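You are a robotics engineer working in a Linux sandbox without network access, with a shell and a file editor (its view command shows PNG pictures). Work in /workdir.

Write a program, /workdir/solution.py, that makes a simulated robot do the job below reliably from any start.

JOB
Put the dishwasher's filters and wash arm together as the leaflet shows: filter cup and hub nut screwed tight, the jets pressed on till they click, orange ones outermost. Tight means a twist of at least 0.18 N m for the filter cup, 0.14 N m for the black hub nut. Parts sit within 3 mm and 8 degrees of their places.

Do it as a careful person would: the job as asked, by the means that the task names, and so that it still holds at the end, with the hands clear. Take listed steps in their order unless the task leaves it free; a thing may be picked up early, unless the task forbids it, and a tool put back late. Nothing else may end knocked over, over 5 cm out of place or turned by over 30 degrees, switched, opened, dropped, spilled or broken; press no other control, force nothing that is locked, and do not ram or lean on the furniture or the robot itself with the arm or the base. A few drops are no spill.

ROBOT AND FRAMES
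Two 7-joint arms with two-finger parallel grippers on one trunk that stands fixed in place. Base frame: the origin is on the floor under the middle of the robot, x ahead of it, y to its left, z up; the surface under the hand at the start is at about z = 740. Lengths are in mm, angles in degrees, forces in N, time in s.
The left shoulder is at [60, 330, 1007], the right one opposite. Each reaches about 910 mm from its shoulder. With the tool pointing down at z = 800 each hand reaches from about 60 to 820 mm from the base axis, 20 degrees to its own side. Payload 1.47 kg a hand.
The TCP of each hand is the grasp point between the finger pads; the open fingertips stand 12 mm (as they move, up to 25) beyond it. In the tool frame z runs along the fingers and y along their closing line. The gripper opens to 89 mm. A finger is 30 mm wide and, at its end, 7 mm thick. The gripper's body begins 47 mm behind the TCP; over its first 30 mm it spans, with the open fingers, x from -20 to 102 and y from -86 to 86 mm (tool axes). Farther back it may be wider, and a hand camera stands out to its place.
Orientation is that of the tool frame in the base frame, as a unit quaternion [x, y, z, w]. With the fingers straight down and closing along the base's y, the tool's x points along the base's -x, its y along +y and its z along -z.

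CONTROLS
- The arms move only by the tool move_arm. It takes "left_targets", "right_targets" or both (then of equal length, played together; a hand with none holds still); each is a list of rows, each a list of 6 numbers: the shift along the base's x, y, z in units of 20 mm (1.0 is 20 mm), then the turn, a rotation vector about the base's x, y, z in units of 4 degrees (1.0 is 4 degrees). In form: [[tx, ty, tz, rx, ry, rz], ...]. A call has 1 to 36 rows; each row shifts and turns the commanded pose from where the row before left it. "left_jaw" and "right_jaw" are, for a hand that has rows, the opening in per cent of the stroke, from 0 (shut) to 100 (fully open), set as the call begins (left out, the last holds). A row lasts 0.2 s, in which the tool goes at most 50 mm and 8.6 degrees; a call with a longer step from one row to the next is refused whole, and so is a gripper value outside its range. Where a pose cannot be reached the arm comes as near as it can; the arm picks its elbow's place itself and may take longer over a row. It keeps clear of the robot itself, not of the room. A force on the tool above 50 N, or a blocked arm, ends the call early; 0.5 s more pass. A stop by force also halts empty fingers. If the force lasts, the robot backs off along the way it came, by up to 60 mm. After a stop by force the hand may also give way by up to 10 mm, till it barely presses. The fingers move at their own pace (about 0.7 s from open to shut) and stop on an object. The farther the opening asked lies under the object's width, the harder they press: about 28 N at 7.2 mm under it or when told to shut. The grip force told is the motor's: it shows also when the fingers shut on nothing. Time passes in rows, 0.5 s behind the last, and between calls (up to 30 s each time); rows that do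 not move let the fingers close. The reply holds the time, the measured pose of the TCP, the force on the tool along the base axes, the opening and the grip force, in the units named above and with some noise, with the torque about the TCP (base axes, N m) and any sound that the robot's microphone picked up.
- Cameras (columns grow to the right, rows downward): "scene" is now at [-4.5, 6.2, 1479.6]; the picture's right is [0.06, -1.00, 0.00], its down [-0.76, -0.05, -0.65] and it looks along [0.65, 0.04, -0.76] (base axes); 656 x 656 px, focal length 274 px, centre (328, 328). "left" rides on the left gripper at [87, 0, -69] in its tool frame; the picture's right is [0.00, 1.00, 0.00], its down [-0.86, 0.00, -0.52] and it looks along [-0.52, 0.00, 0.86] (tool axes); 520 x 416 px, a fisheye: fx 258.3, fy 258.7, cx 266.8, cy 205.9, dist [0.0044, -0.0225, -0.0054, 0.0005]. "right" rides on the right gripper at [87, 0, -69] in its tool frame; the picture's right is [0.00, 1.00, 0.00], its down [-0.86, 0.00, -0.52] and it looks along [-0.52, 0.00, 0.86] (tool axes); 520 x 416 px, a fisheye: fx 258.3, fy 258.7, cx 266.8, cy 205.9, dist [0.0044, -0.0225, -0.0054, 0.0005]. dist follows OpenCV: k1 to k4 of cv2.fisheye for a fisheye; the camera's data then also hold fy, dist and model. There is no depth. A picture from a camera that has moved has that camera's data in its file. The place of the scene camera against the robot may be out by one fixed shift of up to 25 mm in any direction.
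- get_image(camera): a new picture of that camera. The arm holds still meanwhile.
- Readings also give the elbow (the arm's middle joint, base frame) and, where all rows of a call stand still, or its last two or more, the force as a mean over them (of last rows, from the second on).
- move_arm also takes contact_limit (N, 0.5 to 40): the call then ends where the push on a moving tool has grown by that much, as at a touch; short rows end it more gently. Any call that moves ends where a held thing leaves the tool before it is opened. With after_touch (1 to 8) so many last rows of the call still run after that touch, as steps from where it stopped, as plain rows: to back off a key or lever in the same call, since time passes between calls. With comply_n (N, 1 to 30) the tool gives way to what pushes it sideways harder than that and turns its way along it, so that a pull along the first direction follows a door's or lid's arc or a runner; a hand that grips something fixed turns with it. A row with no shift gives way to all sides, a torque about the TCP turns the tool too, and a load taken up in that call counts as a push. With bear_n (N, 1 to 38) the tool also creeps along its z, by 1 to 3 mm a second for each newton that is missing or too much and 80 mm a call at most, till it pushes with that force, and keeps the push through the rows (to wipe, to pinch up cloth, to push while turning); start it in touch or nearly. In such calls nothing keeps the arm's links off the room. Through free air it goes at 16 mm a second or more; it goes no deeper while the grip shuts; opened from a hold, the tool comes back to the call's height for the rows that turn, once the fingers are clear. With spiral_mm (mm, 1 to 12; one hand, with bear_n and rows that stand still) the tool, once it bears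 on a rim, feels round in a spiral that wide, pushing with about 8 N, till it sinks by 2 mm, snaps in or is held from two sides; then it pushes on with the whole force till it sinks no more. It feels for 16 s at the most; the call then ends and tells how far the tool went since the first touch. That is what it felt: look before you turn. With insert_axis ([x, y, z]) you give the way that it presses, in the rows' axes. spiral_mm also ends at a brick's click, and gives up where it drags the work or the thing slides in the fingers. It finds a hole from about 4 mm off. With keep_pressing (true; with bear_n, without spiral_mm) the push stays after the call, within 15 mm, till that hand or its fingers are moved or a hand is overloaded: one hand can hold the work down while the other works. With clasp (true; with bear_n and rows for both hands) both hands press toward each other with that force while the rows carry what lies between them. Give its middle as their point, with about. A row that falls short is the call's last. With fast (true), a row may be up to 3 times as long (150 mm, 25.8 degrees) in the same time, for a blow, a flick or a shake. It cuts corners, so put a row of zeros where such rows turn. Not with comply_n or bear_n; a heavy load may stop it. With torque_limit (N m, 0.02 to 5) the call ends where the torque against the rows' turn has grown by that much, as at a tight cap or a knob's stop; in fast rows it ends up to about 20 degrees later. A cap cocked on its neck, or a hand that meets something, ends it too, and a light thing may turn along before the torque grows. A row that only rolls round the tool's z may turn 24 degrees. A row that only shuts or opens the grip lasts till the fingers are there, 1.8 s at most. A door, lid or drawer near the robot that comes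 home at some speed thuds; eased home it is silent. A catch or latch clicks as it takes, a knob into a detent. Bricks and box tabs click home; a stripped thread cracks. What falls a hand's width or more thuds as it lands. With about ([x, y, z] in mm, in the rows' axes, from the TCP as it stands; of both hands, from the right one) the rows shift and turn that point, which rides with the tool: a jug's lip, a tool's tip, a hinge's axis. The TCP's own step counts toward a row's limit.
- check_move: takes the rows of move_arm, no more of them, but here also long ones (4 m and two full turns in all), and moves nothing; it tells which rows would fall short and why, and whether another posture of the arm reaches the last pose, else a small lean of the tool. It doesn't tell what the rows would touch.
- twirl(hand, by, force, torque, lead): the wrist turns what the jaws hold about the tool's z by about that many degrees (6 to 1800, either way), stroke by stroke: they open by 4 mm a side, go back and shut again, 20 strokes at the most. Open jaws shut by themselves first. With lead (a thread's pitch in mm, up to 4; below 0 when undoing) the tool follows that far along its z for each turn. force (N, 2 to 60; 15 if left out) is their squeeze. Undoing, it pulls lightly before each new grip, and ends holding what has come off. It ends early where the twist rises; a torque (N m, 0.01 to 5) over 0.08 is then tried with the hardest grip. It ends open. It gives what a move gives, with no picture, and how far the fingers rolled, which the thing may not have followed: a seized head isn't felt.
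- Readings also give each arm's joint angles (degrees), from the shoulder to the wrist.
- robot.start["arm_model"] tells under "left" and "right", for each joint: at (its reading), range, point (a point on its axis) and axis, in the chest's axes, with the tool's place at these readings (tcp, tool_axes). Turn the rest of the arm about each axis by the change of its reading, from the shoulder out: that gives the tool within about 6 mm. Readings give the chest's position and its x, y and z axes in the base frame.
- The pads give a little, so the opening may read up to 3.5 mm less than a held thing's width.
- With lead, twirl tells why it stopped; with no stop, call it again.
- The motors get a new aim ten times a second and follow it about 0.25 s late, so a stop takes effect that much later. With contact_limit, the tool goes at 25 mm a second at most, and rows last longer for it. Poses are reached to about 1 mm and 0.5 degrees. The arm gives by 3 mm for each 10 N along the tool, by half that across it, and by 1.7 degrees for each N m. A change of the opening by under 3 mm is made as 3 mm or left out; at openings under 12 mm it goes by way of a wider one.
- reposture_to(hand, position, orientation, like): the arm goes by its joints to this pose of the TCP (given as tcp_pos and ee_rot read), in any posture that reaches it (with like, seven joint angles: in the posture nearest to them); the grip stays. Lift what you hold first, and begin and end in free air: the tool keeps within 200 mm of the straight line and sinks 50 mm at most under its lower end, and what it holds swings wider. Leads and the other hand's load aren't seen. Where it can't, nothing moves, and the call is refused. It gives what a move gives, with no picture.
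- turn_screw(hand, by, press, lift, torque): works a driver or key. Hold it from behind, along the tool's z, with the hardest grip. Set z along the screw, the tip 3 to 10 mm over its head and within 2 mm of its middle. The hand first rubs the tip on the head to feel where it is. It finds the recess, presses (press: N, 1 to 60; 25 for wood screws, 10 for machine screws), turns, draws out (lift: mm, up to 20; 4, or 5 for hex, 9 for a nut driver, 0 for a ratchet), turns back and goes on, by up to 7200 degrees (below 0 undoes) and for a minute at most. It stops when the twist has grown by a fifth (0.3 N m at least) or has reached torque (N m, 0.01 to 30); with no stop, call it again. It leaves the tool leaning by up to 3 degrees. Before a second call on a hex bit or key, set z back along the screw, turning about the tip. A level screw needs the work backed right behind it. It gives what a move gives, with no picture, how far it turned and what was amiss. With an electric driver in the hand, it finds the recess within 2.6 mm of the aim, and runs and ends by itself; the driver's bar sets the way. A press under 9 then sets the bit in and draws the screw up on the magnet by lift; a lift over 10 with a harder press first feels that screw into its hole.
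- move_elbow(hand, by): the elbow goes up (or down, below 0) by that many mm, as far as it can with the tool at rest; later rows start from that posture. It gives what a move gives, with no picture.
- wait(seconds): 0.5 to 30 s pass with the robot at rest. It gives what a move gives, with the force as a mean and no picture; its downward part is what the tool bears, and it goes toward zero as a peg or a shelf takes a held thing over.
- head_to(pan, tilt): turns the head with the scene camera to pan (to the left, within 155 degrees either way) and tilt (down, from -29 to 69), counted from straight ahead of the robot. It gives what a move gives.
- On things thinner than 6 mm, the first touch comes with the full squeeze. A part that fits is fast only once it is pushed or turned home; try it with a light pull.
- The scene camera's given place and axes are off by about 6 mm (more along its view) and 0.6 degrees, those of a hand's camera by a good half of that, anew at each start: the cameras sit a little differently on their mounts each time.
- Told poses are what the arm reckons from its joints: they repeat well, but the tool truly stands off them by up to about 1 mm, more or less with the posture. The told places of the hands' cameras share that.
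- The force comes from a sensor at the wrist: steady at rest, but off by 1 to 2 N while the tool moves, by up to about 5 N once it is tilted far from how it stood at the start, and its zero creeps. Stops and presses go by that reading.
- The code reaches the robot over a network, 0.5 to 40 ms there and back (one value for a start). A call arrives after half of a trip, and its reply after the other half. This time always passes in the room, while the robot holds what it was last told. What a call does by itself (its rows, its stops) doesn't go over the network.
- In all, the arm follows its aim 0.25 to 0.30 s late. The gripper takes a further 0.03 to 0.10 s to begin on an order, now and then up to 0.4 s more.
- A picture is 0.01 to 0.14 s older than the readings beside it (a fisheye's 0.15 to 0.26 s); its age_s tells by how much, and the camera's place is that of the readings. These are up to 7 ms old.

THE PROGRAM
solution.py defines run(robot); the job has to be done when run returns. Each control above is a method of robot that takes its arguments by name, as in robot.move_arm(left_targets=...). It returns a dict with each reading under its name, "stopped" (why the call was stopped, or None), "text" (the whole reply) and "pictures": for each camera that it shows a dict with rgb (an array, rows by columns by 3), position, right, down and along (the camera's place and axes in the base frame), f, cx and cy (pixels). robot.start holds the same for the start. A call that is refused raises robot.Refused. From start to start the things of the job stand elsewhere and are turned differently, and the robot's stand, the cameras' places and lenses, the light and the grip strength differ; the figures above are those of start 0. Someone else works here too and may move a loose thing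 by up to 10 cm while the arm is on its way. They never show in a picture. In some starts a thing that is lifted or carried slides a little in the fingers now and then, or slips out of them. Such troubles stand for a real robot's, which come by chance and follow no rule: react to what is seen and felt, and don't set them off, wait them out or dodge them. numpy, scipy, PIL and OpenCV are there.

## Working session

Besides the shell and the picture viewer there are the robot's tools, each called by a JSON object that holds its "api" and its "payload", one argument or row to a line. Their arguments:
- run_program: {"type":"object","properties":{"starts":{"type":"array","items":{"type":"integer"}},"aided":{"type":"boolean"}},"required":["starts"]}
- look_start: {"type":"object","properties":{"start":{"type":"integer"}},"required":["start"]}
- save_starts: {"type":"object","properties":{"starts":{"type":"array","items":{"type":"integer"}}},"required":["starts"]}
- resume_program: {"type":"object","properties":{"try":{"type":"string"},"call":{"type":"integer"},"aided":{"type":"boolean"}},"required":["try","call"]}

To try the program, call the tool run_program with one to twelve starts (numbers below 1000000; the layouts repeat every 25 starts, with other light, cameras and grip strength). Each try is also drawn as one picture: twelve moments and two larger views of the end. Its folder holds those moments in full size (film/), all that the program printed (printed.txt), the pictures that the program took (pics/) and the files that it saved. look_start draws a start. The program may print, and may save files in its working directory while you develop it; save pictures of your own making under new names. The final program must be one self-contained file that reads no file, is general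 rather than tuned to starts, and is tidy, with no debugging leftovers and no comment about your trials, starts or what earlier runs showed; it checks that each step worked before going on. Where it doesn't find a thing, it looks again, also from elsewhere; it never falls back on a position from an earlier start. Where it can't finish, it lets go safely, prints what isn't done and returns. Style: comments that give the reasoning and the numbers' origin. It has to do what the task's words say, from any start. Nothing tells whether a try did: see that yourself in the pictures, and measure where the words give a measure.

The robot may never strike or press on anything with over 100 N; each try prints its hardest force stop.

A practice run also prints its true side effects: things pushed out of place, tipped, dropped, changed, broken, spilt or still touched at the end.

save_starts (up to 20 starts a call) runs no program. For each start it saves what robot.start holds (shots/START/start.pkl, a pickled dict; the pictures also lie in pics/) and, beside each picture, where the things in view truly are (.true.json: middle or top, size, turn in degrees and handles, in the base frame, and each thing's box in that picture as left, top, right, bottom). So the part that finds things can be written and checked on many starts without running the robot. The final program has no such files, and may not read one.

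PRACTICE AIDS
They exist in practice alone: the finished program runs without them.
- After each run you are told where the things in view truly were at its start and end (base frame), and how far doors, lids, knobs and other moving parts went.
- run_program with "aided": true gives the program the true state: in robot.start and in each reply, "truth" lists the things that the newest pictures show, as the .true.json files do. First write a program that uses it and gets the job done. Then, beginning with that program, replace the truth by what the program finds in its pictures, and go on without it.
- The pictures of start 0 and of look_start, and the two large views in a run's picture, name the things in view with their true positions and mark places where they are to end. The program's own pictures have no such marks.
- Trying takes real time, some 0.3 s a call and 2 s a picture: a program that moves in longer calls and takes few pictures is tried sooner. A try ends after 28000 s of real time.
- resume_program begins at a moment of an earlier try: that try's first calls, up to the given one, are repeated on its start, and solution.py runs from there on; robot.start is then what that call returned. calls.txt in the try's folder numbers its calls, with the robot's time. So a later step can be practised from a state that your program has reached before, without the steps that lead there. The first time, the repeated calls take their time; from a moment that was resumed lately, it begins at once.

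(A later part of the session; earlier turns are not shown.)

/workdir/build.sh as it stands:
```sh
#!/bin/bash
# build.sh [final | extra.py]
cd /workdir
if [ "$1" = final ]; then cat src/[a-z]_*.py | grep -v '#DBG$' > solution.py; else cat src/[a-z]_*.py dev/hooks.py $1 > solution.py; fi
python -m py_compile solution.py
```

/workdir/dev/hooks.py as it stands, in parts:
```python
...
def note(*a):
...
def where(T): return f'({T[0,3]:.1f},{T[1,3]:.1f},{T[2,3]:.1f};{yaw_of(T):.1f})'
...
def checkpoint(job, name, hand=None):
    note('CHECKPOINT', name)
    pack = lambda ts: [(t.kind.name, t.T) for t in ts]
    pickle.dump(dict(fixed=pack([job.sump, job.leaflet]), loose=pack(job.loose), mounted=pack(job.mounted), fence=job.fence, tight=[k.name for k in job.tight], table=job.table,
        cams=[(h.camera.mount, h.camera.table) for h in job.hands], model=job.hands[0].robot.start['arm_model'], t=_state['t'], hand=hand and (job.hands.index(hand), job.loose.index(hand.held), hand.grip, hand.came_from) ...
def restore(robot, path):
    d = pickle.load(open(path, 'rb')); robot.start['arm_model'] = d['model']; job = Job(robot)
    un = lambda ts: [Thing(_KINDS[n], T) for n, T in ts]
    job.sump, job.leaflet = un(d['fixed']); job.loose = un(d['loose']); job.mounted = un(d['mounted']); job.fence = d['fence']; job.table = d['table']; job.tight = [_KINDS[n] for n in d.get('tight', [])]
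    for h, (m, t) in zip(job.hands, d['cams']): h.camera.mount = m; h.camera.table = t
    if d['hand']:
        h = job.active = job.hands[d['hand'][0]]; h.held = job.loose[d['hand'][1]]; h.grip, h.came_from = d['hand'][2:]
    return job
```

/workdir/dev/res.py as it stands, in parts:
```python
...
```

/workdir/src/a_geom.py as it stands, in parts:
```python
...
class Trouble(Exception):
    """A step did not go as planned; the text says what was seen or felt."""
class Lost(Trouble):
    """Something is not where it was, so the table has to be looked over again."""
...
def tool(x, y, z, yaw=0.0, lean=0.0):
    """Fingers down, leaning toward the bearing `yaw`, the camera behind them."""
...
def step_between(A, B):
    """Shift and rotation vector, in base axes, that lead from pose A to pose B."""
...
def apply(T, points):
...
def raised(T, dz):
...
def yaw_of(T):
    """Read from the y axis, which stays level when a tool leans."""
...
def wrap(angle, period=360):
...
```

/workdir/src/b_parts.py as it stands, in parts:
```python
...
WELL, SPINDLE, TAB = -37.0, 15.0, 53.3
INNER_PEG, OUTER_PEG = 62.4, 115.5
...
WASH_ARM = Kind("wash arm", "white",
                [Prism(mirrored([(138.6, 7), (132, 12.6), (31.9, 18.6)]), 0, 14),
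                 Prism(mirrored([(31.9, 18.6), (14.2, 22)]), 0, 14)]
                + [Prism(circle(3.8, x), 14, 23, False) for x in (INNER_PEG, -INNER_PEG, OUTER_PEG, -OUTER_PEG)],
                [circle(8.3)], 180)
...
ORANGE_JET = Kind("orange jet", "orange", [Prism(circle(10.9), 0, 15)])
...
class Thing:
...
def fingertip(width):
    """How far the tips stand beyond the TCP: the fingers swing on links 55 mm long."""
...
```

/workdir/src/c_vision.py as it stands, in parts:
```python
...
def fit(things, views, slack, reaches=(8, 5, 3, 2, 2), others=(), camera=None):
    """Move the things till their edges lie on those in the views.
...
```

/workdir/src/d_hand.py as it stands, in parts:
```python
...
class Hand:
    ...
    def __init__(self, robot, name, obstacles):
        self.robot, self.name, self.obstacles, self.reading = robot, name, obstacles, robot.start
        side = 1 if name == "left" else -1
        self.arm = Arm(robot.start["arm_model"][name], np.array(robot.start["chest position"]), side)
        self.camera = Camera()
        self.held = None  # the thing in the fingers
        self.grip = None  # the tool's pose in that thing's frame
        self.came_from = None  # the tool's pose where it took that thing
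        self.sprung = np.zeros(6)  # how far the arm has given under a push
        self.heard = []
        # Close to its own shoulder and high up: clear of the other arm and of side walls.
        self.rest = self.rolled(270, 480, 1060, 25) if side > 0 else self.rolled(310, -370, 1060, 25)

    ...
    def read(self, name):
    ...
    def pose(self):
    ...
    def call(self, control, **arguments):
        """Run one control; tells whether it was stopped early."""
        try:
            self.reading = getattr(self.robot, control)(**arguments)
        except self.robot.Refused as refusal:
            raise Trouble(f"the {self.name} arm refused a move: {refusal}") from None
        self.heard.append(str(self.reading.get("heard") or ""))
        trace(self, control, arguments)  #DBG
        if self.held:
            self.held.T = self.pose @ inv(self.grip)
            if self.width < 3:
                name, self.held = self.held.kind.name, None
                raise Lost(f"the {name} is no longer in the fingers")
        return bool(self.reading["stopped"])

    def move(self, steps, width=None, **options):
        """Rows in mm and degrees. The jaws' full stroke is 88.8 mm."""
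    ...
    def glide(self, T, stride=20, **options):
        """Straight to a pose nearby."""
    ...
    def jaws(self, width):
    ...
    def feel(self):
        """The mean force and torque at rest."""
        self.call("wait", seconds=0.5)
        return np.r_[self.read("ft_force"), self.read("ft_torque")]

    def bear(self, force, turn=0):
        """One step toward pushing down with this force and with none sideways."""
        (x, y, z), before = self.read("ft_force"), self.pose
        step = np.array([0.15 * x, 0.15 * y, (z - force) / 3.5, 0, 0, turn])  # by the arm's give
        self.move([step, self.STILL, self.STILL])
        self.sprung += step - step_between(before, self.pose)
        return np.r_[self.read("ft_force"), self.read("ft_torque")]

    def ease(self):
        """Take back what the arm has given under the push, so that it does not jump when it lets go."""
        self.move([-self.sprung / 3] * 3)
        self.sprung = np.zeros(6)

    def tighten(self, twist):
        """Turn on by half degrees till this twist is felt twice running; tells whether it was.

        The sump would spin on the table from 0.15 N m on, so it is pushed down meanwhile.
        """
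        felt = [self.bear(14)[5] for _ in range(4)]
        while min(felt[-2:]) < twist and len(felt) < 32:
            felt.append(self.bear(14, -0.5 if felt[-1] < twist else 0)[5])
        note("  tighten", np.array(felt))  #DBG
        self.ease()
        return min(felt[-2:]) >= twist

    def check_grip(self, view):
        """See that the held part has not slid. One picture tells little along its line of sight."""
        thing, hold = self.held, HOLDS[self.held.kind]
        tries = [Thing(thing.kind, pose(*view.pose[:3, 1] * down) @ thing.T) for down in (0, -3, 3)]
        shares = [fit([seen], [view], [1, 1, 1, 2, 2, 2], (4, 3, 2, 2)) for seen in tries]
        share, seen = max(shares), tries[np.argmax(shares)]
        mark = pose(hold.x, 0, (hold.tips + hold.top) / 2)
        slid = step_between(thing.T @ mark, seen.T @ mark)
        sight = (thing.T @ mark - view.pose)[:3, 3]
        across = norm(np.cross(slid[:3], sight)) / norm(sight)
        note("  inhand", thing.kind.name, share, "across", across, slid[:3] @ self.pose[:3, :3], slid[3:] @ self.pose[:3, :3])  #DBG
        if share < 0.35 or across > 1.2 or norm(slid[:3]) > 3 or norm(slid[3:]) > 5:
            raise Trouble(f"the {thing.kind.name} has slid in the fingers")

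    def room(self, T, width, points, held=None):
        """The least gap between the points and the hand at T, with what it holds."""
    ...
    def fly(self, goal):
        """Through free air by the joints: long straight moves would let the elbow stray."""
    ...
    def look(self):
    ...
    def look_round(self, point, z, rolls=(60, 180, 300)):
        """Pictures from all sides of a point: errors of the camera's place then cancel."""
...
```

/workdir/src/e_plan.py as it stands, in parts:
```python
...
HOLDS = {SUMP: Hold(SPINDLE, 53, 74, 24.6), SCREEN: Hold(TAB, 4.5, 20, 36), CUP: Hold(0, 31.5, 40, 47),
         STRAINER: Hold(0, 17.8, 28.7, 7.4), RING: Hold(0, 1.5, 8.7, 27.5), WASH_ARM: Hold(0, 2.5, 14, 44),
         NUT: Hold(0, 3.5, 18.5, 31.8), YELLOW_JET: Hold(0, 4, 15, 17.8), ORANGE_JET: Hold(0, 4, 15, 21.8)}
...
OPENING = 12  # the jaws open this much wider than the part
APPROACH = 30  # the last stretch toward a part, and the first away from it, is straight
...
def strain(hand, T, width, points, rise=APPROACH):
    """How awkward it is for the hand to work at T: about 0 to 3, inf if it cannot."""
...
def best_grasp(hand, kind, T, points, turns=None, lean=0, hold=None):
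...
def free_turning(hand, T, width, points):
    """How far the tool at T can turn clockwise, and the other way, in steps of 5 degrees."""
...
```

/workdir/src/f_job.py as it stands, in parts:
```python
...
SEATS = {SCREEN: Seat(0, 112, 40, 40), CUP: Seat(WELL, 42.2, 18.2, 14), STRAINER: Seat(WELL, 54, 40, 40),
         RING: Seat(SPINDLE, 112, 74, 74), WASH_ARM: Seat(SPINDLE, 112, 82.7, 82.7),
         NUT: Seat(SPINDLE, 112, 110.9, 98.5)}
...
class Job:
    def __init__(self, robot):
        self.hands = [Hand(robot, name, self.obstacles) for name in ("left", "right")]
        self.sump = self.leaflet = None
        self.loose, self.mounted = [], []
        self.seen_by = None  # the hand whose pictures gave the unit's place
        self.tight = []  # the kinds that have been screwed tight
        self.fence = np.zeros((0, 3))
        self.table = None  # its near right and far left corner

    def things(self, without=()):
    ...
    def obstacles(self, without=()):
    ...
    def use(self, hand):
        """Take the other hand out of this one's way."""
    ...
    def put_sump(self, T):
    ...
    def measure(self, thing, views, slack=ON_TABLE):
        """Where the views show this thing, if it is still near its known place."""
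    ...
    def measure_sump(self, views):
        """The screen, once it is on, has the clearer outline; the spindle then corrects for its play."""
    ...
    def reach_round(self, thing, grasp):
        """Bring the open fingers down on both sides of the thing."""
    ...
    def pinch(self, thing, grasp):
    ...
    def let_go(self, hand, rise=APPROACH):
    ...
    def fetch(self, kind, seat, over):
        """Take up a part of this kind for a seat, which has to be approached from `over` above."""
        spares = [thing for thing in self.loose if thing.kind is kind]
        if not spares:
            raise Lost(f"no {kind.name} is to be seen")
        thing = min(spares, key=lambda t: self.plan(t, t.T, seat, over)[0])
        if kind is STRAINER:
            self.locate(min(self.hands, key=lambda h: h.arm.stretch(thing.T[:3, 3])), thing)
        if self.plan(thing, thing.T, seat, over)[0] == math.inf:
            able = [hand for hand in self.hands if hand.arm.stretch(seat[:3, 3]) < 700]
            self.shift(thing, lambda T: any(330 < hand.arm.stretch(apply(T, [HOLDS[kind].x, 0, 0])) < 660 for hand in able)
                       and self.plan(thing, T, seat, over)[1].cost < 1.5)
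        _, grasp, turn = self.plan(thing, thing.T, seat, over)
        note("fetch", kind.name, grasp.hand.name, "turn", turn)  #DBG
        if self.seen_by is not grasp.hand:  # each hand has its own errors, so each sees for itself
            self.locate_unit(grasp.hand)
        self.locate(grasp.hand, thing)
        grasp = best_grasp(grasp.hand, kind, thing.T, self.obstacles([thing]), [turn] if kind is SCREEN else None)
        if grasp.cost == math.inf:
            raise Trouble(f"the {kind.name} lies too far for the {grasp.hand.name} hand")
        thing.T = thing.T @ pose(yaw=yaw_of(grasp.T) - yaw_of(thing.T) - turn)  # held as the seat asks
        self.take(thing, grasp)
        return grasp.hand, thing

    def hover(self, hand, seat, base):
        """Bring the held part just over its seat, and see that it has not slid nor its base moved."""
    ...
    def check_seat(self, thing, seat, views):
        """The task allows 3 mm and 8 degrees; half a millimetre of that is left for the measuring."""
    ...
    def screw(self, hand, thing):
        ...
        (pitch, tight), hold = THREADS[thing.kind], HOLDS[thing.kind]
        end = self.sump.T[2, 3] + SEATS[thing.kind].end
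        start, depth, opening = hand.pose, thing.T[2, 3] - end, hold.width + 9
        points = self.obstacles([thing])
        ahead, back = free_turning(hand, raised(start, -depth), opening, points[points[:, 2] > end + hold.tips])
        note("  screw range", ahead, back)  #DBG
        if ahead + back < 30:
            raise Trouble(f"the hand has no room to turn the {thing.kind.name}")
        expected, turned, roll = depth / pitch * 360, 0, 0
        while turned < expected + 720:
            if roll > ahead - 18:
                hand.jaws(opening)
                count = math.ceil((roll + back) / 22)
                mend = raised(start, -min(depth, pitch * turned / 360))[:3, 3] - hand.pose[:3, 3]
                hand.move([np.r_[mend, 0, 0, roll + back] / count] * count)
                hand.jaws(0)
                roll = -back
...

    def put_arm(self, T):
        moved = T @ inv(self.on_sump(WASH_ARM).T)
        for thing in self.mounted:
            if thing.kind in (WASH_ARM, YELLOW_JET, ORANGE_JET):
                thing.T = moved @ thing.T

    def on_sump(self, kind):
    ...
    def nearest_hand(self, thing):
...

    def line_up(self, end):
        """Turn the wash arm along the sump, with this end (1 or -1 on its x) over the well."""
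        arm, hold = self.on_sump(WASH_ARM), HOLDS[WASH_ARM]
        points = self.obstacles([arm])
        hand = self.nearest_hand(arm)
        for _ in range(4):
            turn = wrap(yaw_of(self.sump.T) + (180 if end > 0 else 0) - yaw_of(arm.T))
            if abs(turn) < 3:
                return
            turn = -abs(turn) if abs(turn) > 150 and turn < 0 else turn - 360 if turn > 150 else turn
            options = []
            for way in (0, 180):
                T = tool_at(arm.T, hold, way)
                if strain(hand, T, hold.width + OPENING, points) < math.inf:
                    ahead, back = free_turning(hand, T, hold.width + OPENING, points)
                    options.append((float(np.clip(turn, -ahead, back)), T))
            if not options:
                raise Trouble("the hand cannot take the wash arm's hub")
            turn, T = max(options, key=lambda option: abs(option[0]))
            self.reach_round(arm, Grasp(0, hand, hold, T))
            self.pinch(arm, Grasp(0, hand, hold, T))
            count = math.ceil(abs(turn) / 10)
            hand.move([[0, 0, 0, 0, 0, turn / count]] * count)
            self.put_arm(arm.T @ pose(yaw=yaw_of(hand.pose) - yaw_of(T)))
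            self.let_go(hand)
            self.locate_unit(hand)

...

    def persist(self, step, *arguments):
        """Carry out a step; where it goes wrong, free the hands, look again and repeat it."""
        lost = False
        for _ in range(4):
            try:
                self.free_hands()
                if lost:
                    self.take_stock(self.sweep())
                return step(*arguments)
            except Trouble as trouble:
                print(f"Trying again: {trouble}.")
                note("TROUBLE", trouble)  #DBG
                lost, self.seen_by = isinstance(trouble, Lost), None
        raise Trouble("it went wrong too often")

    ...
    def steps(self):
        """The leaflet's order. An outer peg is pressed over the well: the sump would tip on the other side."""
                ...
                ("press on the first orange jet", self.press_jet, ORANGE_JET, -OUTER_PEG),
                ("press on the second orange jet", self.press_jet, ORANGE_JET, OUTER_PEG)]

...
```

```bash
cd /workdir/runs/025_start8 && cat log.txt | cut -c1-170 | grep -v "measure screen\|  sump \|stroke" | head -150
```

```text
   0.0 CHECKPOINT 4
   0.0 fetch bearing ring left turn 75
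 470.2   measure bearing ring 3 0.96 (752.5,309.7,739.8;5.1) change [-0.22 -0.11 -0.11 -0.    0.    0.42]
 483.4   measure bearing ring 1 0.90 (752.9,309.2,739.8;-129.9) change [ 0.4  -0.47 -0.   -0.   -0.    0.03]
 486.0   taken bearing ring width 27.60 off [0.67 0.   1.46]
 487.0   inhand bearing ring 0.75 across 0.57 [-1.1   0.16  0.36] [-0.3  -1.7   0.06]
 495.8   inhand bearing ring 0.56 across 0.68 [-0.77  0.2  -0.13] [-0.47  0.12 -0.02]
 502.7   seated bearing ring short -0.34 off [ 0.29 -0.39 -0.34  0.11  0.04 -0.17] F [ 0.3  0.8 -0.1]
 515.9   measure bearing ring 3 0.86 (466.7,-4.9,813.3;144.3) change [ 0.07 -0.82 -0.99 -0.62 -0.16  0.05]
 515.9   CHECK bearing ring [-0.53  0.63 -0.99  0.41  0.49  0.05]
 515.9 CHECKPOINT 5
 515.9 fetch wash arm right turn 0
 542.0   measure wash arm 3 0.94 (633.7,-201.9,739.9;91.9) change [-0.07  0.19 -0.27  0.   -0.   -0.04]
 552.4   measure wash arm 1 0.87 (633.5,-201.9,739.9;92.1) change [-0.2  -0.02  0.   -0.   -0.    0.13]
 555.2   taken wash arm width 43.90 off [0.21 0.   0.32]
 556.2   inhand wash arm 0.96 across 0.31 [ 0.67  0.31 -0.71] [ 0.13  0.18 -0.05]
 563.9   inhand wash arm 0.93 across 0.41 [ 0.85  0.39 -0.69] [0.17 0.05 0.02]
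 569.8   seated wash arm short 0.79 off [ 0.38  0.03  0.79  0.29 -0.22 -0.05] F [0.  0.  0.4]
 583.0   measure wash arm 3 0.97 (467.7,-5.4,823.0;143.9) change [ 0.55  0.14  0.58 -0.38  0.42 -0.12]
 583.0   measure wash arm 3 0.97 (467.7,-5.5,823.0;143.9) change [ 0.04 -0.11 -0.02 -0.61  0.46  0.  ]
 583.0   CHECK wash arm [-0.46 -0.38  0.56  1.32 -0.13 -0.12]
 583.0 CHECKPOINT 6
 583.0 fetch hub nut right turn 75
 601.5   measure hub nut 3 0.84 (716.0,-184.1,739.5;5.4) change [-0.05  0.08 -0.12 -0.    0.   11.38]
 607.8   measure hub nut 1 0.62 (716.0,-183.4,739.5;-24.6) change [-0.02  0.65 -0.   -0.    0.   -0.02]
 610.4   taken hub nut width 31.90 off [-0.21  0.    0.64]
 611.4   inhand hub nut 0.60 across 0.42 [-0.55  0.17  0.02] [0.09 0.52 0.04]
 620.3   inhand hub nut 0.83 across 0.35 [-0.28  0.3   0.04] [0.47 0.13 0.08]
 622.8   seated hub nut short -0.70 off [-0.29  0.28 -0.7  -0.07 -0.15  0.12] F [-0.1  0.   0.3]
 622.8   screw range 165 165
 747.0   tighten [-0.1  -0.1  -0.09 -0.09  0.05  0.07  0.07  0.05  0.05  0.05  0.09  0.09  0.08  0.04  0.1   0.1   0.08  0.12  0.1   0.12  0.11  0.11  0.11  0.1   0.09  0
 786.9   tighten [-0.16 -0.16 -0.16 -0.15  0.1   0.15  0.14  0.17  0.13  0.16  0.16  0.16  0.16  0.19  0.12  0.13  0.19  0.19  0.2   0.16  0.17  0.15  0.2   0.17  0.19  0
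 810.3   tighten [-0.17 -0.17 -0.21 -0.18 -0.18  0.12  0.22  0.18  0.22  0.22  0.23  0.22  0.22  0.22  0.28  0.24  0.36  0.34]
 825.5   measure wash arm 3 0.94 (467.4,-4.9,823.0;143.8) change [-0.32  0.21 -0.04 -0.48  0.38 -0.04]
 825.5   measure hub nut 3 0.81 (467.0,-5.1,838.0;143.9) change [-0.13  0.17 -0.27  0.01 -0.04 -0.09]
 825.5   CHECK hub nut [ 0.21 -0.06 -0.27 -0.03  0.03 -0.09]
 825.5 CHECKPOINT 7
 825.5 fetch yellow jet right turn 90
 839.1   measure yellow jet 3 0.88 (550.3,-321.2,739.2;33.3) change [ 0.32  0.07 -0.53 -0.   -0.   11.49]
 849.7   measure yellow jet 1 0.68 (550.0,-320.8,739.2;-26.7) change [-0.25  0.42 -0.    0.   -0.    0.05]
 851.7   taken yellow jet width 17.50 off [-0.53 -0.    0.47]
 852.7   inhand yellow jet 0.62 across 0.31 [-0.68  0.3   0.65] [0.23 0.04 0.05]
 861.6   inhand yellow jet 0.78 across 0.27 [-1.12  0.14  0.85] [ 0.42 -0.88  0.03]
 861.6   measure wash arm 1 0.98 (467.8,-5.0,823.0;143.8) change [ 0.43 -0.1  -0.   -0.   -0.   -0.04]
 861.6 CHECKPOINT press-62
 865.8   rock 1 [ 0.7   0.1   0.   -0.03  0.07 -0.03] [ 0.41  0.02  0.08  0.26  0.18 -0.07]
 867.6   rock 2 [ 0.5   0.    0.    0.    0.08 -0.03] [ 0.12  0.38  0.09  0.12 -0.01 -0.06]
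 869.4   rock 3 [ 0.6   0.    0.   -0.03  0.05 -0.03] [-0.25 -0.48  0.21 -0.05  0.16  0.47]
 871.2   rock 4 [ 0.6   0.    2.    0.01  0.07 -0.03] [ 0.4  -0.04  0.34 -0.15 -0.12 -0.24]
 873.0   rock 5 [ 0.4  -0.6   2.9   0.01  0.04 -0.03] [ 0.36  0.48  0.69  0.28  0.1  -0.24]
 874.2   press 6 [ 1.2  -0.4   3.4  -0.01  0.04 -0.03] [ 0.16  0.38  0.59  0.23 -0.05 -0.24]
 875.4   press 8 [-0.3  -0.7   5.    0.    0.09 -0.02] [ 0.36  0.78  0.29  0.28  0.1  -0.09]
 876.6   press 10 [-0.9   0.    6.1   0.01  0.09 -0.03] [ 0.26  0.88 -0.11  0.39  0.15 -0.09]
 877.8   press 12 [-0.2  -0.2   7.7   0.    0.08 -0.02] [ 0.36  0.98 -0.81  0.39 -0.1  -0.09]
 878.9   press 14 [-0.9  -0.4  10.4  -0.03  0.11 -0.02] [ 0.56  1.18 -1.11  0.44 -0.21 -0.1 ]
 880.1   press 16 [-1.8  -0.1  12.    0.01  0.14 -0.02] [ 0.76  1.48 -1.31  0.64 -0.1  -0.1 ]
 881.3   press 18 [-2.7  -0.2  14.    0.    0.19  0.  ] [ 0.76  2.18 -2.21  0.65 -0.11 -0.  ]
 882.5   press 20 [-2.1   0.4  15.9   0.02  0.14 -0.01] [ 0.86  2.48 -2.41  0.6  -0.26  0.1 ]
 883.7   press 22 [-2.6   0.1  17.1   0.01  0.15  0.  ] [ 0.76  2.68 -2.51  0.6  -0.26  0.1 ]
 884.9   press 24 [-2.4  -0.1  19.7  -0.01  0.13  0.  ] [ 0.86  2.98 -2.91  0.65 -0.37  0.1 ]
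 886.0   press 26 [-2.9  -0.3  21.   -0.01  0.14  0.  ] [ 1.36  3.68 -3.41  0.71 -0.47  0.14]
 887.2   press 28 [-1.9   0.4  23.    0.03  0.15  0.  ] [ 1.56  3.98 -4.21  0.81 -0.67  0.08]
 888.4   press 30 [-0.8   0.6  23.5   0.04  0.11 -0.01] [ 1.16  3.78 -5.61  0.96 -0.72  0.08]
 889.6 HEARD snap
 889.6   press 32 [-0.4   1.4  20.6  -0.04  0.1  -0.03] [  0.56   3.68 -10.11   0.8   -0.67  -0.02]
 905.4   measure wash arm 3 0.92 (467.1,-5.2,823.2;147.8) change [-0.24 -0.35  0.22 -0.67  0.52  4.04]
 905.4   measure yellow jet 3 0.72 (519.5,-37.6,836.2;147.9) change [-0.75  0.41 -0.84  0.02 -0.34  0.05]
 905.4   CHECK yellow jet [ 0.85  0.02 -0.84 -0.2   0.28  0.04]
 905.4 CHECKPOINT 8
 928.1   measure wash arm 3 0.97 (467.6,-5.7,822.8;141.4) change [ 0.33 -0.42 -0.32 -0.1   0.2  -2.66]
 928.1 fetch yellow jet right turn 90
 942.2   measure yellow jet 3 0.88 (448.9,-183.0,739.4;9.2) change [  0.13   0.43  -0.28  -0.     0.   -11.41]
 948.4   measure yellow jet 1 0.70 (448.7,-182.8,739.4;-5.8) change [-0.16  0.23 -0.    0.   -0.   -0.04]
 950.4   taken yellow jet width 18.00 off [-0.54 -0.   -0.03]
 951.4   inhand yellow jet 0.70 across 0.29 [-0.58  0.27  0.76] [ 0.55 -0.09  0.06]
 961.2   inhand yellow jet 0.72 across 0.25 [-1.17  0.09  0.88] [ 0.36 -0.93  0.01]
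 961.2   measure wash arm 1 0.88 (466.8,-5.4,822.8;141.4) change [-0.83  0.31  0.   -0.   -0.    0.01]
 961.2 CHECKPOINT press62
 965.4   rock 1 [ 0.7   0.1   0.3  -0.02  0.09 -0.02] [-0.09 -0.3   0.29  0.16 -0.35 -0.26]
 967.2   rock 2 [ 0.2   0.    0.1   0.01  0.04 -0.02] [ 0.51 -0.43 -0.51  0.42 -0.12 -0.28]
 969.0   rock 3 [ 0.4  -0.1   0.1   0.01  0.05 -0.01] [-0.3   0.26  0.21  0.    0.17  0.25]
 970.8   rock 4 [ 0.    0.8   1.8  -0.05  0.1  -0.02] [-0.22  0.16 -0.06 -0.01 -0.11  0.24]
 972.6   rock 5 [ 0.1   0.6   2.3  -0.03  0.08 -0.01] [ 0.14  0.07  0.79 -0.3   0.2  -0.31]
 974.4   rock 6 [ 0.4  -0.2   4.2  -0.03  0.06 -0.01] [ 0.18 -0.41  1.74  0.34 -0.12  0.11]
 975.6   press 6 [-0.1  -0.1   5.1  -0.06  0.1  -0.02] [ 0.68  0.29  1.54  0.45 -0.08  0.11]
 976.8   press 8 [ 0.2   0.3   5.1  -0.03  0.07 -0.01] [ 0.48  0.19  0.74  0.5  -0.18  0.01]
 978.0   press 10 [ 0.2   0.2   6.5  -0.03  0.07 -0.01] [ 0.58  0.59  0.44  0.19 -0.33  0.12]
 979.2   press 12 [ 0.   -0.1   7.8  -0.06  0.08 -0.02] [ 0.68  0.79  0.24  0.19 -0.33  0.12]
 980.4   press 14 [-0.2  -0.6  10.1  -0.07  0.09 -0.01] [ 1.18  1.69 -0.36  0.34 -0.38  0.12]
 981.5   press 16 [-0.9   0.1  11.5  -0.07  0.07 -0.03] [ 1.48  1.49 -0.86  0.34 -0.38  0.12]
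 982.7   press 18 [-0.4  -0.2  13.2  -0.11  0.03 -0.03] [ 1.68  1.79 -1.26  0.29 -0.54  0.02]
 983.9   press 20 [-0.7   0.3  15.6  -0.09  0.07 -0.03] [ 1.88  2.19 -1.96  0.59 -0.65  0.04]
 985.1   press 22 [-0.2  -0.1  17.8  -0.15  0.05 -0.04] [ 2.18  2.59 -2.46  0.54 -0.8   0.04]
 986.3 HEARD snap
 986.3   press 24 [ 0.5   0.   14.7  -0.04  0.03  0.01] [ 2.48  2.19 -5.76  0.49 -0.7   0.04]
1002.6   measure wash arm 3 0.95 (467.9,-5.5,822.8;138.1) change [ 0.27  0.14 -0.12 -0.05 -0.06 -3.29]
1002.6   measure yellow jet 3 0.77 (420.8,36.3,836.2;138.2) change [-0.98 -0.29 -0.67 -0.59 -0.62  0.12]
1002.6   CHECK yellow jet [ 0.53  0.85 -0.7   0.03  0.86  0.08]
1002.6 CHECKPOINT 9
1025.2   measure wash arm 3 0.96 (467.5,-5.6,823.0;143.7) change [-0.24 -0.43  0.01 -0.24 -0.12 -0.15]
1025.2 fetch orange jet right turn 0
1037.7   measure orange jet 3 1.00 (552.6,-160.2,739.0;7.9) change [ -0.     0.22  -0.78  -0.    -0.   -10.23]
1043.7   measure orange jet 1 0.82 (552.2,-159.6,739.0;82.9) change [-0.32  0.57 -0.   -0.   -0.   -0.03]
1045.8   taken orange jet width 22.10 off [0.04 0.   0.18]
1046.8   inhand orange jet 0.88 across 0.55 [-1.08  0.3   0.48] [ 0.36  0.76 -0.01]
1054.0   inhand orange jet 0.78 across 0.67 [-1.03  0.44  0.36] [ 0.42  0.67 -0.02]
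1054.0   measure wash arm 1 0.69 (467.1,-5.9,823.0;143.6) change [-0.33 -0.25  0.   -0.   -0.   -0.1 ]
1054.0 CHECKPOINT press-116
1058.2   rock 1 [ 0.7   0.    0.1   0.    0.09 -0.02] [-0.01  0.06  1.08  0.25 -0.1   0.03]
1060.0   rock 2 [ 0.4   0.    0.1   0.01  0.05 -0.02] [-0.53  0.94 -0.29  0.02  0.18  0.05]
1061.8   rock 3 [ 0.3   0.1   0.   -0.02  0.04 -0.02] [ 0.17 -0.69 -0.35 -0.07 -0.19  0.07]
1063.6   rock 4 [ 0.6  -0.1   0.9  -0.01  0.05 -0.02] [ 0.11  0.06  0.11 -0.02  0.25 -0.05]
1065.4   rock 5 [ 0.5   0.    2.7  -0.01  0.06 -0.02] [ 0.07  0.48  1.18 -0.1  -0.12  0.08]
1066.6   press 6 [-0.2   0.5   3.4   0.    0.05 -0.02] [ 0.17  0.28  0.88 -0.1  -0.12  0.08]
1067.8   press 8 [ 0.   -0.1   4.7   0.    0.1  -0.01] [ 0.67  0.88  0.68 -0.1  -0.12  0.08]
1069.0   press 10 [ 0.3   0.3   5.9   0.01  0.1  -0.03] [ 0.57  0.78  0.48 -0.03 -0.27  0.08]
1070.2   press 12 [-0.3   0.3   8.7  -0.02  0.13 -0.01] [ 0.77  0.98  0.18  0.05 -0.41  0.07]
1071.3   press 14 [-0.7   0.1  10.3  -0.01  0.15 -0.01] [ 1.07  1.38  0.28  0.05 -0.41  0.07]
1072.5   press 16 [-0.5   0.6  11.7   0.    0.14 -0.02] [ 1.47  1.88  0.08  0.15 -0.45  0.07]
1073.7   press 18 [-1.2   0.5  14.3  -0.03  0.19 -0.01] [ 1.97  2.28 -0.22  0.12 -0.56  0.1 ]
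1074.9   press 20 [-1.3   0.5  15.4  -0.02  0.23  0.01] [ 2.37  2.98 -0.42  0.26 -0.48  0.06]
1076.1   press 22 [-1.2   0.3  17.5  -0.04  0.18  0.01] [ 2.67  3.48 -0.72  0.3  -0.74  0.09]
1077.2   press 24 [-0.8   0.7  19.5  -0.03  0.19  0.  ] [ 2.77  3.48 -1.52  0.37 -0.89  0.09]
1078.4   press 26 [-0.9   0.8  17.8   0.    0.15  0.  ] [ 2.57  3.28 -4.42  0.37 -0.89  0.09]
1079.6   press 28 [-0.9   0.6  20.4   0.02  0.19 -0.01] [ 2.77  3.78 -4.92  0.48 -0.92  0.08]
1080.8   press 30 [-1.    0.5  22.3   0.    0.15 -0.02] [ 3.67  4.28 -6.52  0.45 -1.03  0.08]
1082.0   press 32 [-0.3   0.3  22.9   0.02  0.14 -0.02] [ 3.97  4.68 -8.42  0.52 -1.17  0.08]
1097.1   measure wash arm 3 0.93 (467.1,-5.2,822.6;147.8) change [-0.4   0.79 -0.15 -0.44  0.5   4.08]
1097.1   measure orange jet 3 0.57 (566.4,-67.9,839.1;147.6) change [ 1.17 -1.72  3.    1.23  1.03 -0.21]
1097.1   CHECK orange jet [-1.89  0.99  2.96 -0.5  -1.53 -0.13]
1097.1 TROUBLE the orange jet sits 3.6 mm and 2 degrees off
1122.6   measure wash arm 3 0.94 (467.0,-5.6,822.6;143.9) change [-0.01 -0.49  0.12  0.06  0.23  0.08]
1122.6 fetch orange jet right turn 0
1134.6   measure orange jet 3 0.97 (340.2,-204.0,739.1;-7.6) change [ 0.22  0.29 -0.69 -0.   -0.    7.51]
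1140.8   measure orange jet 1 0.90 (339.8,-203.6,739.1;97.4) change [-0.44  0.42 -0.   -0.   -0.    0.  ]
1142.8   taken orange jet width 22.10 off [-0.32  0.    0.4 ]
1143.9   inhand orange jet 0.75 across 0.43 [-1.15  0.35  0.87] [ 0.72 -0.13 -0.03]
1151.3   inhand orange jet 0.68 across 0.36 [-0.78  0.32  0.6 ] [ 0.49  0.79 -0.03]
1151.3   measure wash arm 1 1.00 (468.7,-7.7,822.6;143.7) change [ 1.7  -2.11  0.    0.   -0.   -0.19]
1151.3 TROUBLE the wash arm has moved
1158.6 fetch orange jet right turn 0
1171.5   measure wash arm 3 0.11 (466.9,-6.2,823.1;142.8) change [-0.16 -0.38  0.56 -0.43 -0.61 -0.99]
1171.5 TROUBLE the wash arm is not where it was
1266.3 stock [('leaflet', '(768.0,46.0,740.0;0.0)'), ('sump', '(479.0,-13.4,739.8;144.1)'), ('screen', '(479.3,-12.7,780.2;144.2)'), ('filter cup', '(508.9,-35.1,753.8;14
1266.3 fetch orange jet right turn 180
1280.1   measure wash arm 3 0.11 (467.3,-5.7,822.6;143.9) change [ 0.18  0.04 -0.26  0.22  0.29  0.05]
1280.1 TROUBLE the wash arm is not where it was
```

```bash
cd /workdir && grep "stroke" runs/025_start8/log.txt | cut -c1-150; grep -A8 "stroke.*True" runs/025_start8/trace.txt | cut -c1-200 | head -12;  grep -B2 "stroke.*True" runs/025_start8/trace.txt | cut -c1-260 | head -12; grep "tighten" runs/025_start8/log.txt | cut -c1-300; grep " 1054.0" runs/025_start8/calls.txt
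```

```text
 626.1   stroke 0 153 [ 0.  -0.3 -0.8] [-3.7 -0.9  1. ] [ 0.01 -0.12  0.02] False
 637.0   stroke 153 318 [ 0.5  0.5 -2.7] [-0.3  2.1  1.8] [ 0.04  0.04 -0.02] False
 650.1   stroke 471 318 [ 0.4  0.6 -2.9] [-0.1  2.3  2.2] [ 0.02  0.02 -0.01] False
 662.1   stroke 789 318 [-0.1  0.5 -5.6] [-0.6  2.2  1.3] [0.04 0.08 0.01] False
 672.6   stroke 1107 318 [ 0.2  0.6 -7.4] [-0.4  2.4  2.2] [ 0.03  0.04 -0.02] False
 683.5   stroke 1425 318 [ 0.6  1.  -8.7] [ 0.3 -1.3  1.8] [0.   0.02 0.  ] False
 695.4   stroke 1743 309 [ -0.1  -0.6 -11. ] [ 2.6 -1.8  0. ] [0.01 0.03 0.02] False
 696.5   stroke 2052 9 [ -0.2  -0.6 -11. ] [ 2.4 -1.6  0.1] [0.05 0.05 0.02] False
 709.0   stroke 2061 108 [  0.6  -0.7 -11.7] [ 0.2 -0.2 -0.1] [-0.02  0.06 -0.1 ] True
 749.0   stroke 2153 108 [  0.   -1.  -12.3] [ 0.3  0.1 -0.1] [ 0.04  0.01 -0.2 ] True
 789.0   stroke 2166 108 [ -0.2  -0.5 -13.1] [0.4 0.3 0. ] [ 0.02  0.02 -0.26] True
 709.0   stroke 2061 108 [  0.6  -0.7 -11.7] [ 0.2 -0.2 -0.1] [-0.02  0.06 -0.1 ] True
 710.1   > r move [[0.0, -0.0, -4.0, 0.0, 0.0, 0.0]] (467.6,-5.8,867.2;-53.5) F[-2.5, -2.7, 7.0] T[-0.07, 0.16, -0.1] w31.7  
 711.3   > r move [[-0.4, -0.4, -2.0, 0.0, 0.0, 0.0]] (467.6,-5.7,867.1;-53.5) F[-4.2, -3.7, 10.6] T[-0.15, 0.2, -0.1] w31.7  
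 712.5   > r move [[-0.6, -0.6, -1.0, 0.0, 0.0, 0.0]] (467.5,-5.7,867.1;-53.5) F[-2.3, -2.0, 11.2] T[-0.19, 0.26, -0.09] w31.7  
 713.7   > r move [[-0.3, -0.3, -0.8, 0.0, 0.0, 0.0]] (467.5,-5.7,867.1;-53.5) F[-3.0, -2.7, 12.9] T[-0.18, 0.28, -0.09] w31.7  
 714.9   > r move [[-0.4, -0.4, -0.3, 0.0, 0.0, -0.5]] (467.4,-5.7,867.1;-53.9) F[-1.2, -2.4, 12.3] T[-0.13, 0.21, 0.05] w31.7  
 716.0   > r move [[-0.2, -0.4, -0.5, 0.0, 0.0, -0.5]] (467.5,-5.8,867.1;-54.3) F[-1.1, -1.0, 11.6] T[-0.12, 0.08, 0.07] w31.7  
 717.2   > r move [[-0.2, -0.2, -0.7, 0.0, 0.0, -0.5]] (467.5,-5.9,867.1;-54.5) F[-1.5, -1.2, 13.3] T[-0.14, 0.1, 0.07] w31.7  
 718.4   > r move [[-0.2, -0.2, -0.2, 0.0, 0.0, -0.5]] (467.5,-5.9,867.1;-55.2) F[-2.0, -1.5, 13.8] T[-0.09, 0.06, 0.05] w31.7  
--
 749.0   stroke 2153 108 [  0.   -1.  -12.3] [ 0.3  0.1 -0.1] [ 0.04  0.01 -0.2 ] True
 750.2   > r move [[0.0, 0.0, -4.0, 0.0, 0.0, 0.0]] (467.1,-6.1,866.6;-67.8) F[-2.6, -2.3, 7.0] T[-0.05, 0.11, -0.16] w31.7  
 702.1   > r move [[0.0, 0.0, 0.0, 0.0, 0.0, 0.0], 0.0] (467.8,-4.8,867.7;24.2) F[0.0, -0.3, 0.3] T[0.04, 0.04, -0.01] w31.7  
 709.0   > r move [0.08, [0.0, 0.0, -0.6, 0.0, 0.0, -108.0]] (467.6,-5.8,867.2;-53.5) F[0.2, -0.2, -0.1] T[-0.02, 0.06, -0.1] w31.7 stopped in row 27 (right hand): the torque grew by the amount asked; t 
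 709.0   stroke 2061 108 [  0.6  -0.7 -11.7] [ 0.2 -0.2 -0.1] [-0.02  0.06 -0.1 ] True
--
 748.2   > r move [[2.0, 3.0, 9.3, 0.6, -0.5, 0.2]] (467.1,-6.1,866.6;-67.3) F[0.9, 0.1, 0.7] T[-0.02, 0.04, -0.01] w31.7  
 749.0   > r move [0.08, [0.0, 0.0, -0.6, 0.0, 0.0, -108.0]] (467.0,-6.1,866.6;-68.0) F[0.3, 0.1, -0.1] T[0.04, 0.01, -0.2] w31.7 stopped in row 2 (right hand): the torque grew by the amount asked; th 
 749.0   stroke 2153 108 [  0.   -1.  -12.3] [ 0.3  0.1 -0.1] [ 0.04  0.01 -0.2 ] True
--
 788.1   > r move [[2.0, 3.4, 10.1, 0.3, -0.1, 0.9]] (466.8,-5.6,865.8;-80.9) F[1.0, 0.3, 0.0] T[-0.07, 0.07, -0.01] w31.7  
 789.0   > r move [0.08, [0.0, 0.0, -0.6, 0.0, 0.0, -108.0]] (466.8,-5.6,865.8;-81.8) F[0.4, 0.3, 0.0] T[0.02, 0.02, -0.26] w31.7 stopped in row 2 (right hand): the torque grew by the amount asked; th 
 789.0   stroke 2166 108 [ -0.2  -0.5 -13.1] [0.4 0.3 0. ] [ 0.02  0.02 -0.26] True
 747.0   tighten [-0.1  -0.1  -0.09 -0.09  0.05  0.07  0.07  0.05  0.05  0.05  0.09  0.09  0.08  0.04  0.1   0.1   0.08  0.12  0.1   0.12  0.11  0.11  0.11  0.1   0.09  0.12  0.11  0.14  0.14  0.13  0.13  0.11]
 786.9   tighten [-0.16 -0.16 -0.16 -0.15  0.1   0.15  0.14  0.17  0.13  0.16  0.16  0.16  0.16  0.19  0.12  0.13  0.19  0.19  0.2   0.16  0.17  0.15  0.2   0.17  0.19  0.22  0.22  0.22  0.22  0.22  0.23  0.21]
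 810.3   tighten [-0.17 -0.17 -0.21 -0.18 -0.18  0.12  0.22  0.18  0.22  0.22  0.23  0.22  0.22  0.22  0.28  0.24  0.36  0.34]
803 1054.0 s wait
804 1054.0 s get_image
```

```bash
cd /workdir && python - <<'EOF'
p='src/d_hand.py'
s=open(p).read()
a=s.index("    def bear(self")
b=s.index("    def check_grip(self")
s=s[:a]+'''    def bear(self, force, turn=0):
        """One step toward pushing down with this force and with none sideways; gives the twist."""
        (x, y, z), before = self.read("ft_force"), self.pose
        step = np.array([0.15 * x, 0.15 * y, (z - force) / 3.5])  # by the arm's give
        self.move([[*step, 0, 0, turn], self.STILL, self.STILL])
        self.sprung += step - (self.pose - before)[:3, 3]
        return self.read("ft_torque")[2]

    def ease(self):
        """Take back what the arm has given under the push, so that it does not jump when it lets go."""
        self.move([[*-self.sprung / 3, 0, 0, 0]] * 3)
        self.sprung = np.zeros(3)

    def tighten(self, twist, room):
        """Turn on in small steps till this twist is felt twice running, by `room` degrees at most.

        The sump would spin on the table from 0.15 N m on, so it is pushed down meanwhile.
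        Gives the twist that was reached.
        """
        felt = [self.bear(14) for _ in range(3)]
        while min(felt[-2:]) < twist and room > 0:
            turn = np.clip(8 * (twist - felt[-1]), 0.6, 2) if felt[-1] < twist else 0
            felt.append(self.bear(14, -turn))
            room -= turn
        note("  tighten", np.array(felt))  #DBG
        self.ease()
        return min(felt[-2:])

    def press(self, limit):
        """Push harder, by about 2 N a step, till there is a click or this force; tells whether it clicked."""
        self.heard = ""
        for _ in range(30):
            force = self.read("ft_force")[2]
            if "snap" in self.heard or force > limit:
                break
            self.bear(force + 5)
            note("  press", self.read("ft_force"), self.read("tcp_pos"), self.heard)  #DBG
        self.ease()
        return "snap" in self.heard

'''+s[b:]
s=s.replace("self.sprung = np.zeros(6)  #","self.sprung = np.zeros(3)  #")
s=s.replace("        self.heard = []\n","        self.heard = \"\"\n")
s=s.replace('''self.heard.append(str(self.reading.get("heard") or ""))''','''self.heard += str(self.reading.get("heard") or "")''')
s=s.replace('''        """The mean force and torque at rest."""
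        self.call("wait", seconds=0.5)
        return np.r_[self.read("ft_force"), self.read("ft_torque")]''','''        """Come to rest; gives the mean force that pushes the tool up."""
        self.call("wait", seconds=0.5)
        return self.read("ft_force")[2]''')
open(p,'w').write(s)

p='src/f_job.py'
s=open(p).read()
a=s.index("        expected, turned, roll = depth")
b=s.index("    def put_arm(self, T):")
s=s[:a]+'''        expected, turned, roll, snug = depth / pitch * 360, 0, 0, False
        while turned < expected + 720:
            if roll > ahead - 15:
                hand.jaws(opening)
                count = math.ceil((roll + back) / 22)
                mend = raised(start, -min(depth, pitch * turned / 360))[:3, 3] - hand.pose[:3, 3]
                hand.move([np.r_[mend, 0, 0, roll + back] / count] * count)
                hand.jaws(0)
                roll = -back
            before, fast = hand.pose, expected - 180 - turned
            if snug:
                twist = hand.tighten(tight, min(ahead - roll, 50))
                if twist >= tight:
                    return
                snug = twist > 0.1  # else the thread had only rubbed
            else:  # a stop comes 0.25 s late, so the last half turn is slow
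                stroke, stride = (min(ahead - roll, fast), 15) if fast > 15 else (min(ahead - roll, 108), 3)
                count, sink = math.ceil(stroke / stride), pitch / 360 * (turned < expected)
                snug = hand.move([np.array([0, 0, -sink, 0, 0, -1]) * stroke / count] * count, torque_limit=0.08)
                note("  stroke", round(turned), round(stroke), hand.pose[:3, 3] - start[:3, 3], hand.read("ft_force"), hand.read("ft_torque"), snug)  #DBG
            gone = (yaw_of(before) - yaw_of(hand.pose) + 15) % 360 - 15
            turned, roll = turned + max(gone, 5), roll + gone
        raise Trouble(f"the {thing.kind.name} does not come tight")

    def locate_unit(self, hand, point=None):
        """Measure the sump and the wash arm in pictures from all sides of the spindle, or of a point."""
        point = apply(self.sump.T, [SPINDLE, 0, 0]) if point is None else point
        views = self.use(hand).look_round(point, 900)
        self.put_sump(self.measure_sump(views))
        arm = self.on_sump(WASH_ARM)
        if arm:
            tries = (Thing(WASH_ARM, arm.T @ pose(yaw=turn)) for turn in sorted(range(-88, 90, 4), key=abs))
            seen = next((t for t in tries if fit([t], views, [1, 1, 1, 1, 1, 10], others=self.things([arm])) > 0.7), None)
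            if not seen:
                raise Lost("the wash arm is not to be seen on the spindle")
            note("  arm", where(seen.T), step_between(arm.T, seen.T))  #DBG
            self.put_arm(seen.T)
        self.seen_by = hand
        return views

'''+s[b:]
a=s.index("    def line_up(self, end):")
b=s.index("    def persist(self")
s=s[:a]+'''    def line_up(self, end, within=2):
        """Turn the wash arm along the sump, with this end (1 or -1 on its x) over the well."""
        arm, hold = self.on_sump(WASH_ARM), HOLDS[WASH_ARM]
        hand, opening = self.nearest_hand(arm), hold.width + OPENING
        if not self.seen_by:
            self.locate_unit(hand)
        for _ in range(5):
            # A half turn goes clockwise, the way that cannot undo the nut.
            turn = wrap(yaw_of(self.sump.T) + 90 * (1 + end) - yaw_of(arm.T) + 60) - 60
            if abs(turn) < within:
                return
            points, options = self.obstacles([arm]), []
            for grasp in (best_grasp(hand, WASH_ARM, arm.T, points, [way]) for way in (0, 180)):
                if grasp.cost < math.inf:
                    ahead, back = free_turning(hand, grasp.T, opening, self.obstacles([arm, *self.jets.values()]))
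                    options.append((float(np.clip(turn, -ahead, back)), grasp))
            turn, grasp = max(options, key=lambda option: abs(option[0]), default=(0, None))
            if not turn:
                raise Trouble("the hand cannot turn the wash arm")
            self.reach_round(arm, grasp)
            self.pinch(arm, grasp)
            count = math.ceil(abs(turn) / 10)
            hand.move([[0, 0, 0, 0, 0, turn / count]] * count)
            self.put_arm(arm.T @ pose(yaw=yaw_of(hand.pose) - yaw_of(grasp.T)))
            self.let_go(hand)
            self.locate_unit(hand)
        raise Trouble("the wash arm does not stay in line")

    def peg(self, x):
        """The seat of the jet at x on the wash arm."""
        return self.on_sump(WASH_ARM).T @ pose(x, 0, 14)

    def rock_down(self, hand, x, touch):
        """Come down to the pose `touch` over a peg, then follow that peg till it bears.

        The wash arm has 5 degrees of play on its hub, which takes an outer peg 10 mm down.
        """
        hub = self.on_sump(WASH_ARM).T @ pose(z=7)
        for height in (4.5, 2.5, 1):
            hand.glide(raised(touch, height), contact_limit=4)
        for tilt in range(1, 9):
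            hand.glide(hub @ pose(pitch=np.sign(x) * tilt) @ inv(hub) @ touch)
            if hand.feel() > 2.5:
                note("  rock", tilt, hand.read("ft_force"))  #DBG
                return
        raise Trouble("the peg is not where it was")

    def start_jet(self, kind, x):
        """Set a jet on a peg, and press it as hard as the grip allows: it slides from 21 N on."""
        hand, thing = self.fetch(kind, self.peg(x), 9)
        self.hover(hand, raised(self.peg(x), 9), self.on_sump(WASH_ARM))
        checkpoint(self, f"press{x:.0f}", hand)  #DBG
        self.rock_down(hand, x, raised(self.peg(x), 7.5) @ hand.grip)
        clicked = hand.press(18)
        self.loose.remove(thing)
        self.mounted.append(thing)
        self.jets[x], thing.T = thing, raised(self.peg(x), 0 if clicked else 3)
        self.let_go(hand)
        return clicked

    def drive_jet(self, x):
        """Press on a jet's top with the shut fingertips."""
        hand, jet, points = self.seen_by, self.jets[x], self.obstacles([self.jets[x]])
        top = self.peg(x) @ pose(z=(jet.T - self.peg(x))[2, 3] + HOLDS[jet.kind].top + fingertip(0))
        touch = min((top @ tool(0, 0, 0, turn) for turn in range(0, 360, 30)),
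                    key=lambda T: strain(hand, raised(T, -5), 0, points))
        hand.jaws(0)
        hand.fly(raised(touch, APPROACH))
        hand.glide(raised(touch, 12), contact_limit=4)
        self.rock_down(hand, x, touch)
        clicked = hand.press(36)
        jet.T = self.peg(x) if clicked else jet.T
        hand.glide(raised(hand.pose, APPROACH), stride=5)
        hand.jaws(40)
        return clicked

    def press_jet(self, kind, x):
        """Press a jet onto the wash arm's peg at x till it clicks, and see that it sits."""
        self.line_up(np.sign(x) if kind is ORANGE_JET else -1, 10)
        clicked = x not in self.jets and self.start_jet(kind, x)
        jet = self.jets[x]
        for last in (False, True):
            views = self.locate_unit(self.seen_by, self.peg(x)[:3, 3])
            jet.T = self.measure(jet, views, [2, 2, 4, 5, 5, 0])
            # Short of its click a jet stands 3 mm high.
            if (clicked or last) and (jet.T - self.peg(x))[2, 3] < 1.2:
                return self.check_seat(jet, self.peg(x), views)
            clicked = not last and self.drive_jet(x)
        raise Trouble(f"the {kind.name} does not go home")

'''+s[b:]
s=s.replace('''        if self.seen_by is not grasp.hand:  # each hand has its own errors, so each sees for itself
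            self.locate_unit(grasp.hand)
''','''        # Each hand has its own errors, and they change with its place: it has to see the seat itself.
        if self.seen_by is not grasp.hand or kind not in SEATS:
            self.locate_unit(grasp.hand, seat[:3, 3])
''')
s=s.replace("        self.tight = []","        self.jets = {}  # the jet on each peg\n        self.tight = []")
s=s.replace('''self.press_jet, ORANGE_JET, OUTER_PEG)]''','''self.press_jet, ORANGE_JET, OUTER_PEG),
                ("turn the wash arm along the sump", self.line_up, 1)]''')
open(p,'w').write(s)
p='dev/hooks.py'
s=open(p).read()
s=s.replace("fence=job.fence,","fence=job.fence, jets={x: job.mounted.index(t) for x, t in job.jets.items()},")
s=s.replace("job.table = d['table'];","job.table = d['table']; job.jets = {x: job.mounted[i] for x, i in d.get('jets', {}).items()};")
open(p,'w').write(s)
EOF
cat > /tmp/body.py <<'EOF'
    hand = job.active; x = -OUTER_PEG; arm = job.on_sump(WASH_ARM)
    for dr, dt in [(0, 0), (0.8, 0), (-0.8, 0), (0, 0.8), (1.5, 0), (-1.5, 0), (0, 1.5), (0, -1.5), (2.3, 0), (0, 2.3)]:
        v = [hand.look()]
        job.put_arm(job.measure(arm, v, [0.01, 0.01, 0, 0, 0, 3]))
        touch = raised(job.peg(x) @ pose(-dr, dt), 7.5) @ hand.grip
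        try:
            job.rock_down(hand, x, touch)
        except Trouble as t:
            note(t)
        hub = arm.T @ pose(z=7)
        out = []
        for _ in range(6):
            hand.bear(hand.read('ft_force')[2] + 5)
            ref = hub @ pose(pitch=-5) @ inv(hub) @ raised(job.peg(x), 7.5) @ hand.grip
            d = (hand.pose - ref)[:3, 3] @ arm.T[:3, :3]
            out.append(f"{hand.read('ft_force')[2]:.0f}:{-d[0]:.1f},{d[1]:.1f},{d[2]:.1f}")
        note('EXP', dr, dt, *out)
        hand.ease()
        for tilt in (4, 3, 2, 1):
            hand.glide(hub @ pose(pitch=-tilt) @ inv(hub) @ touch)
        hand.glide(raised(touch, 3)); note('pull', hand.feel())
        hand.glide(raised(touch, 7.5))
        try:
            hand.check_grip(hand.look())
        except Trouble as t:
            note(t)
EOF
python dev/res.py 025 press-116 /tmp/body.py; ls runs/025_start8/cp*
```

```text
025_start8 call ['803', '1054.0', 's', 'wait'] t 1054.0
runs/025_start8/cp_4.pkl
runs/025_start8/cp_5.pkl
runs/025_start8/cp_6.pkl
runs/025_start8/cp_7.pkl
runs/025_start8/cp_8.pkl
runs/025_start8/cp_9.pkl
runs/025_start8/cp_press-116.pkl
runs/025_start8/cp_press-62.pkl
runs/025_start8/cp_press62.pkl
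```

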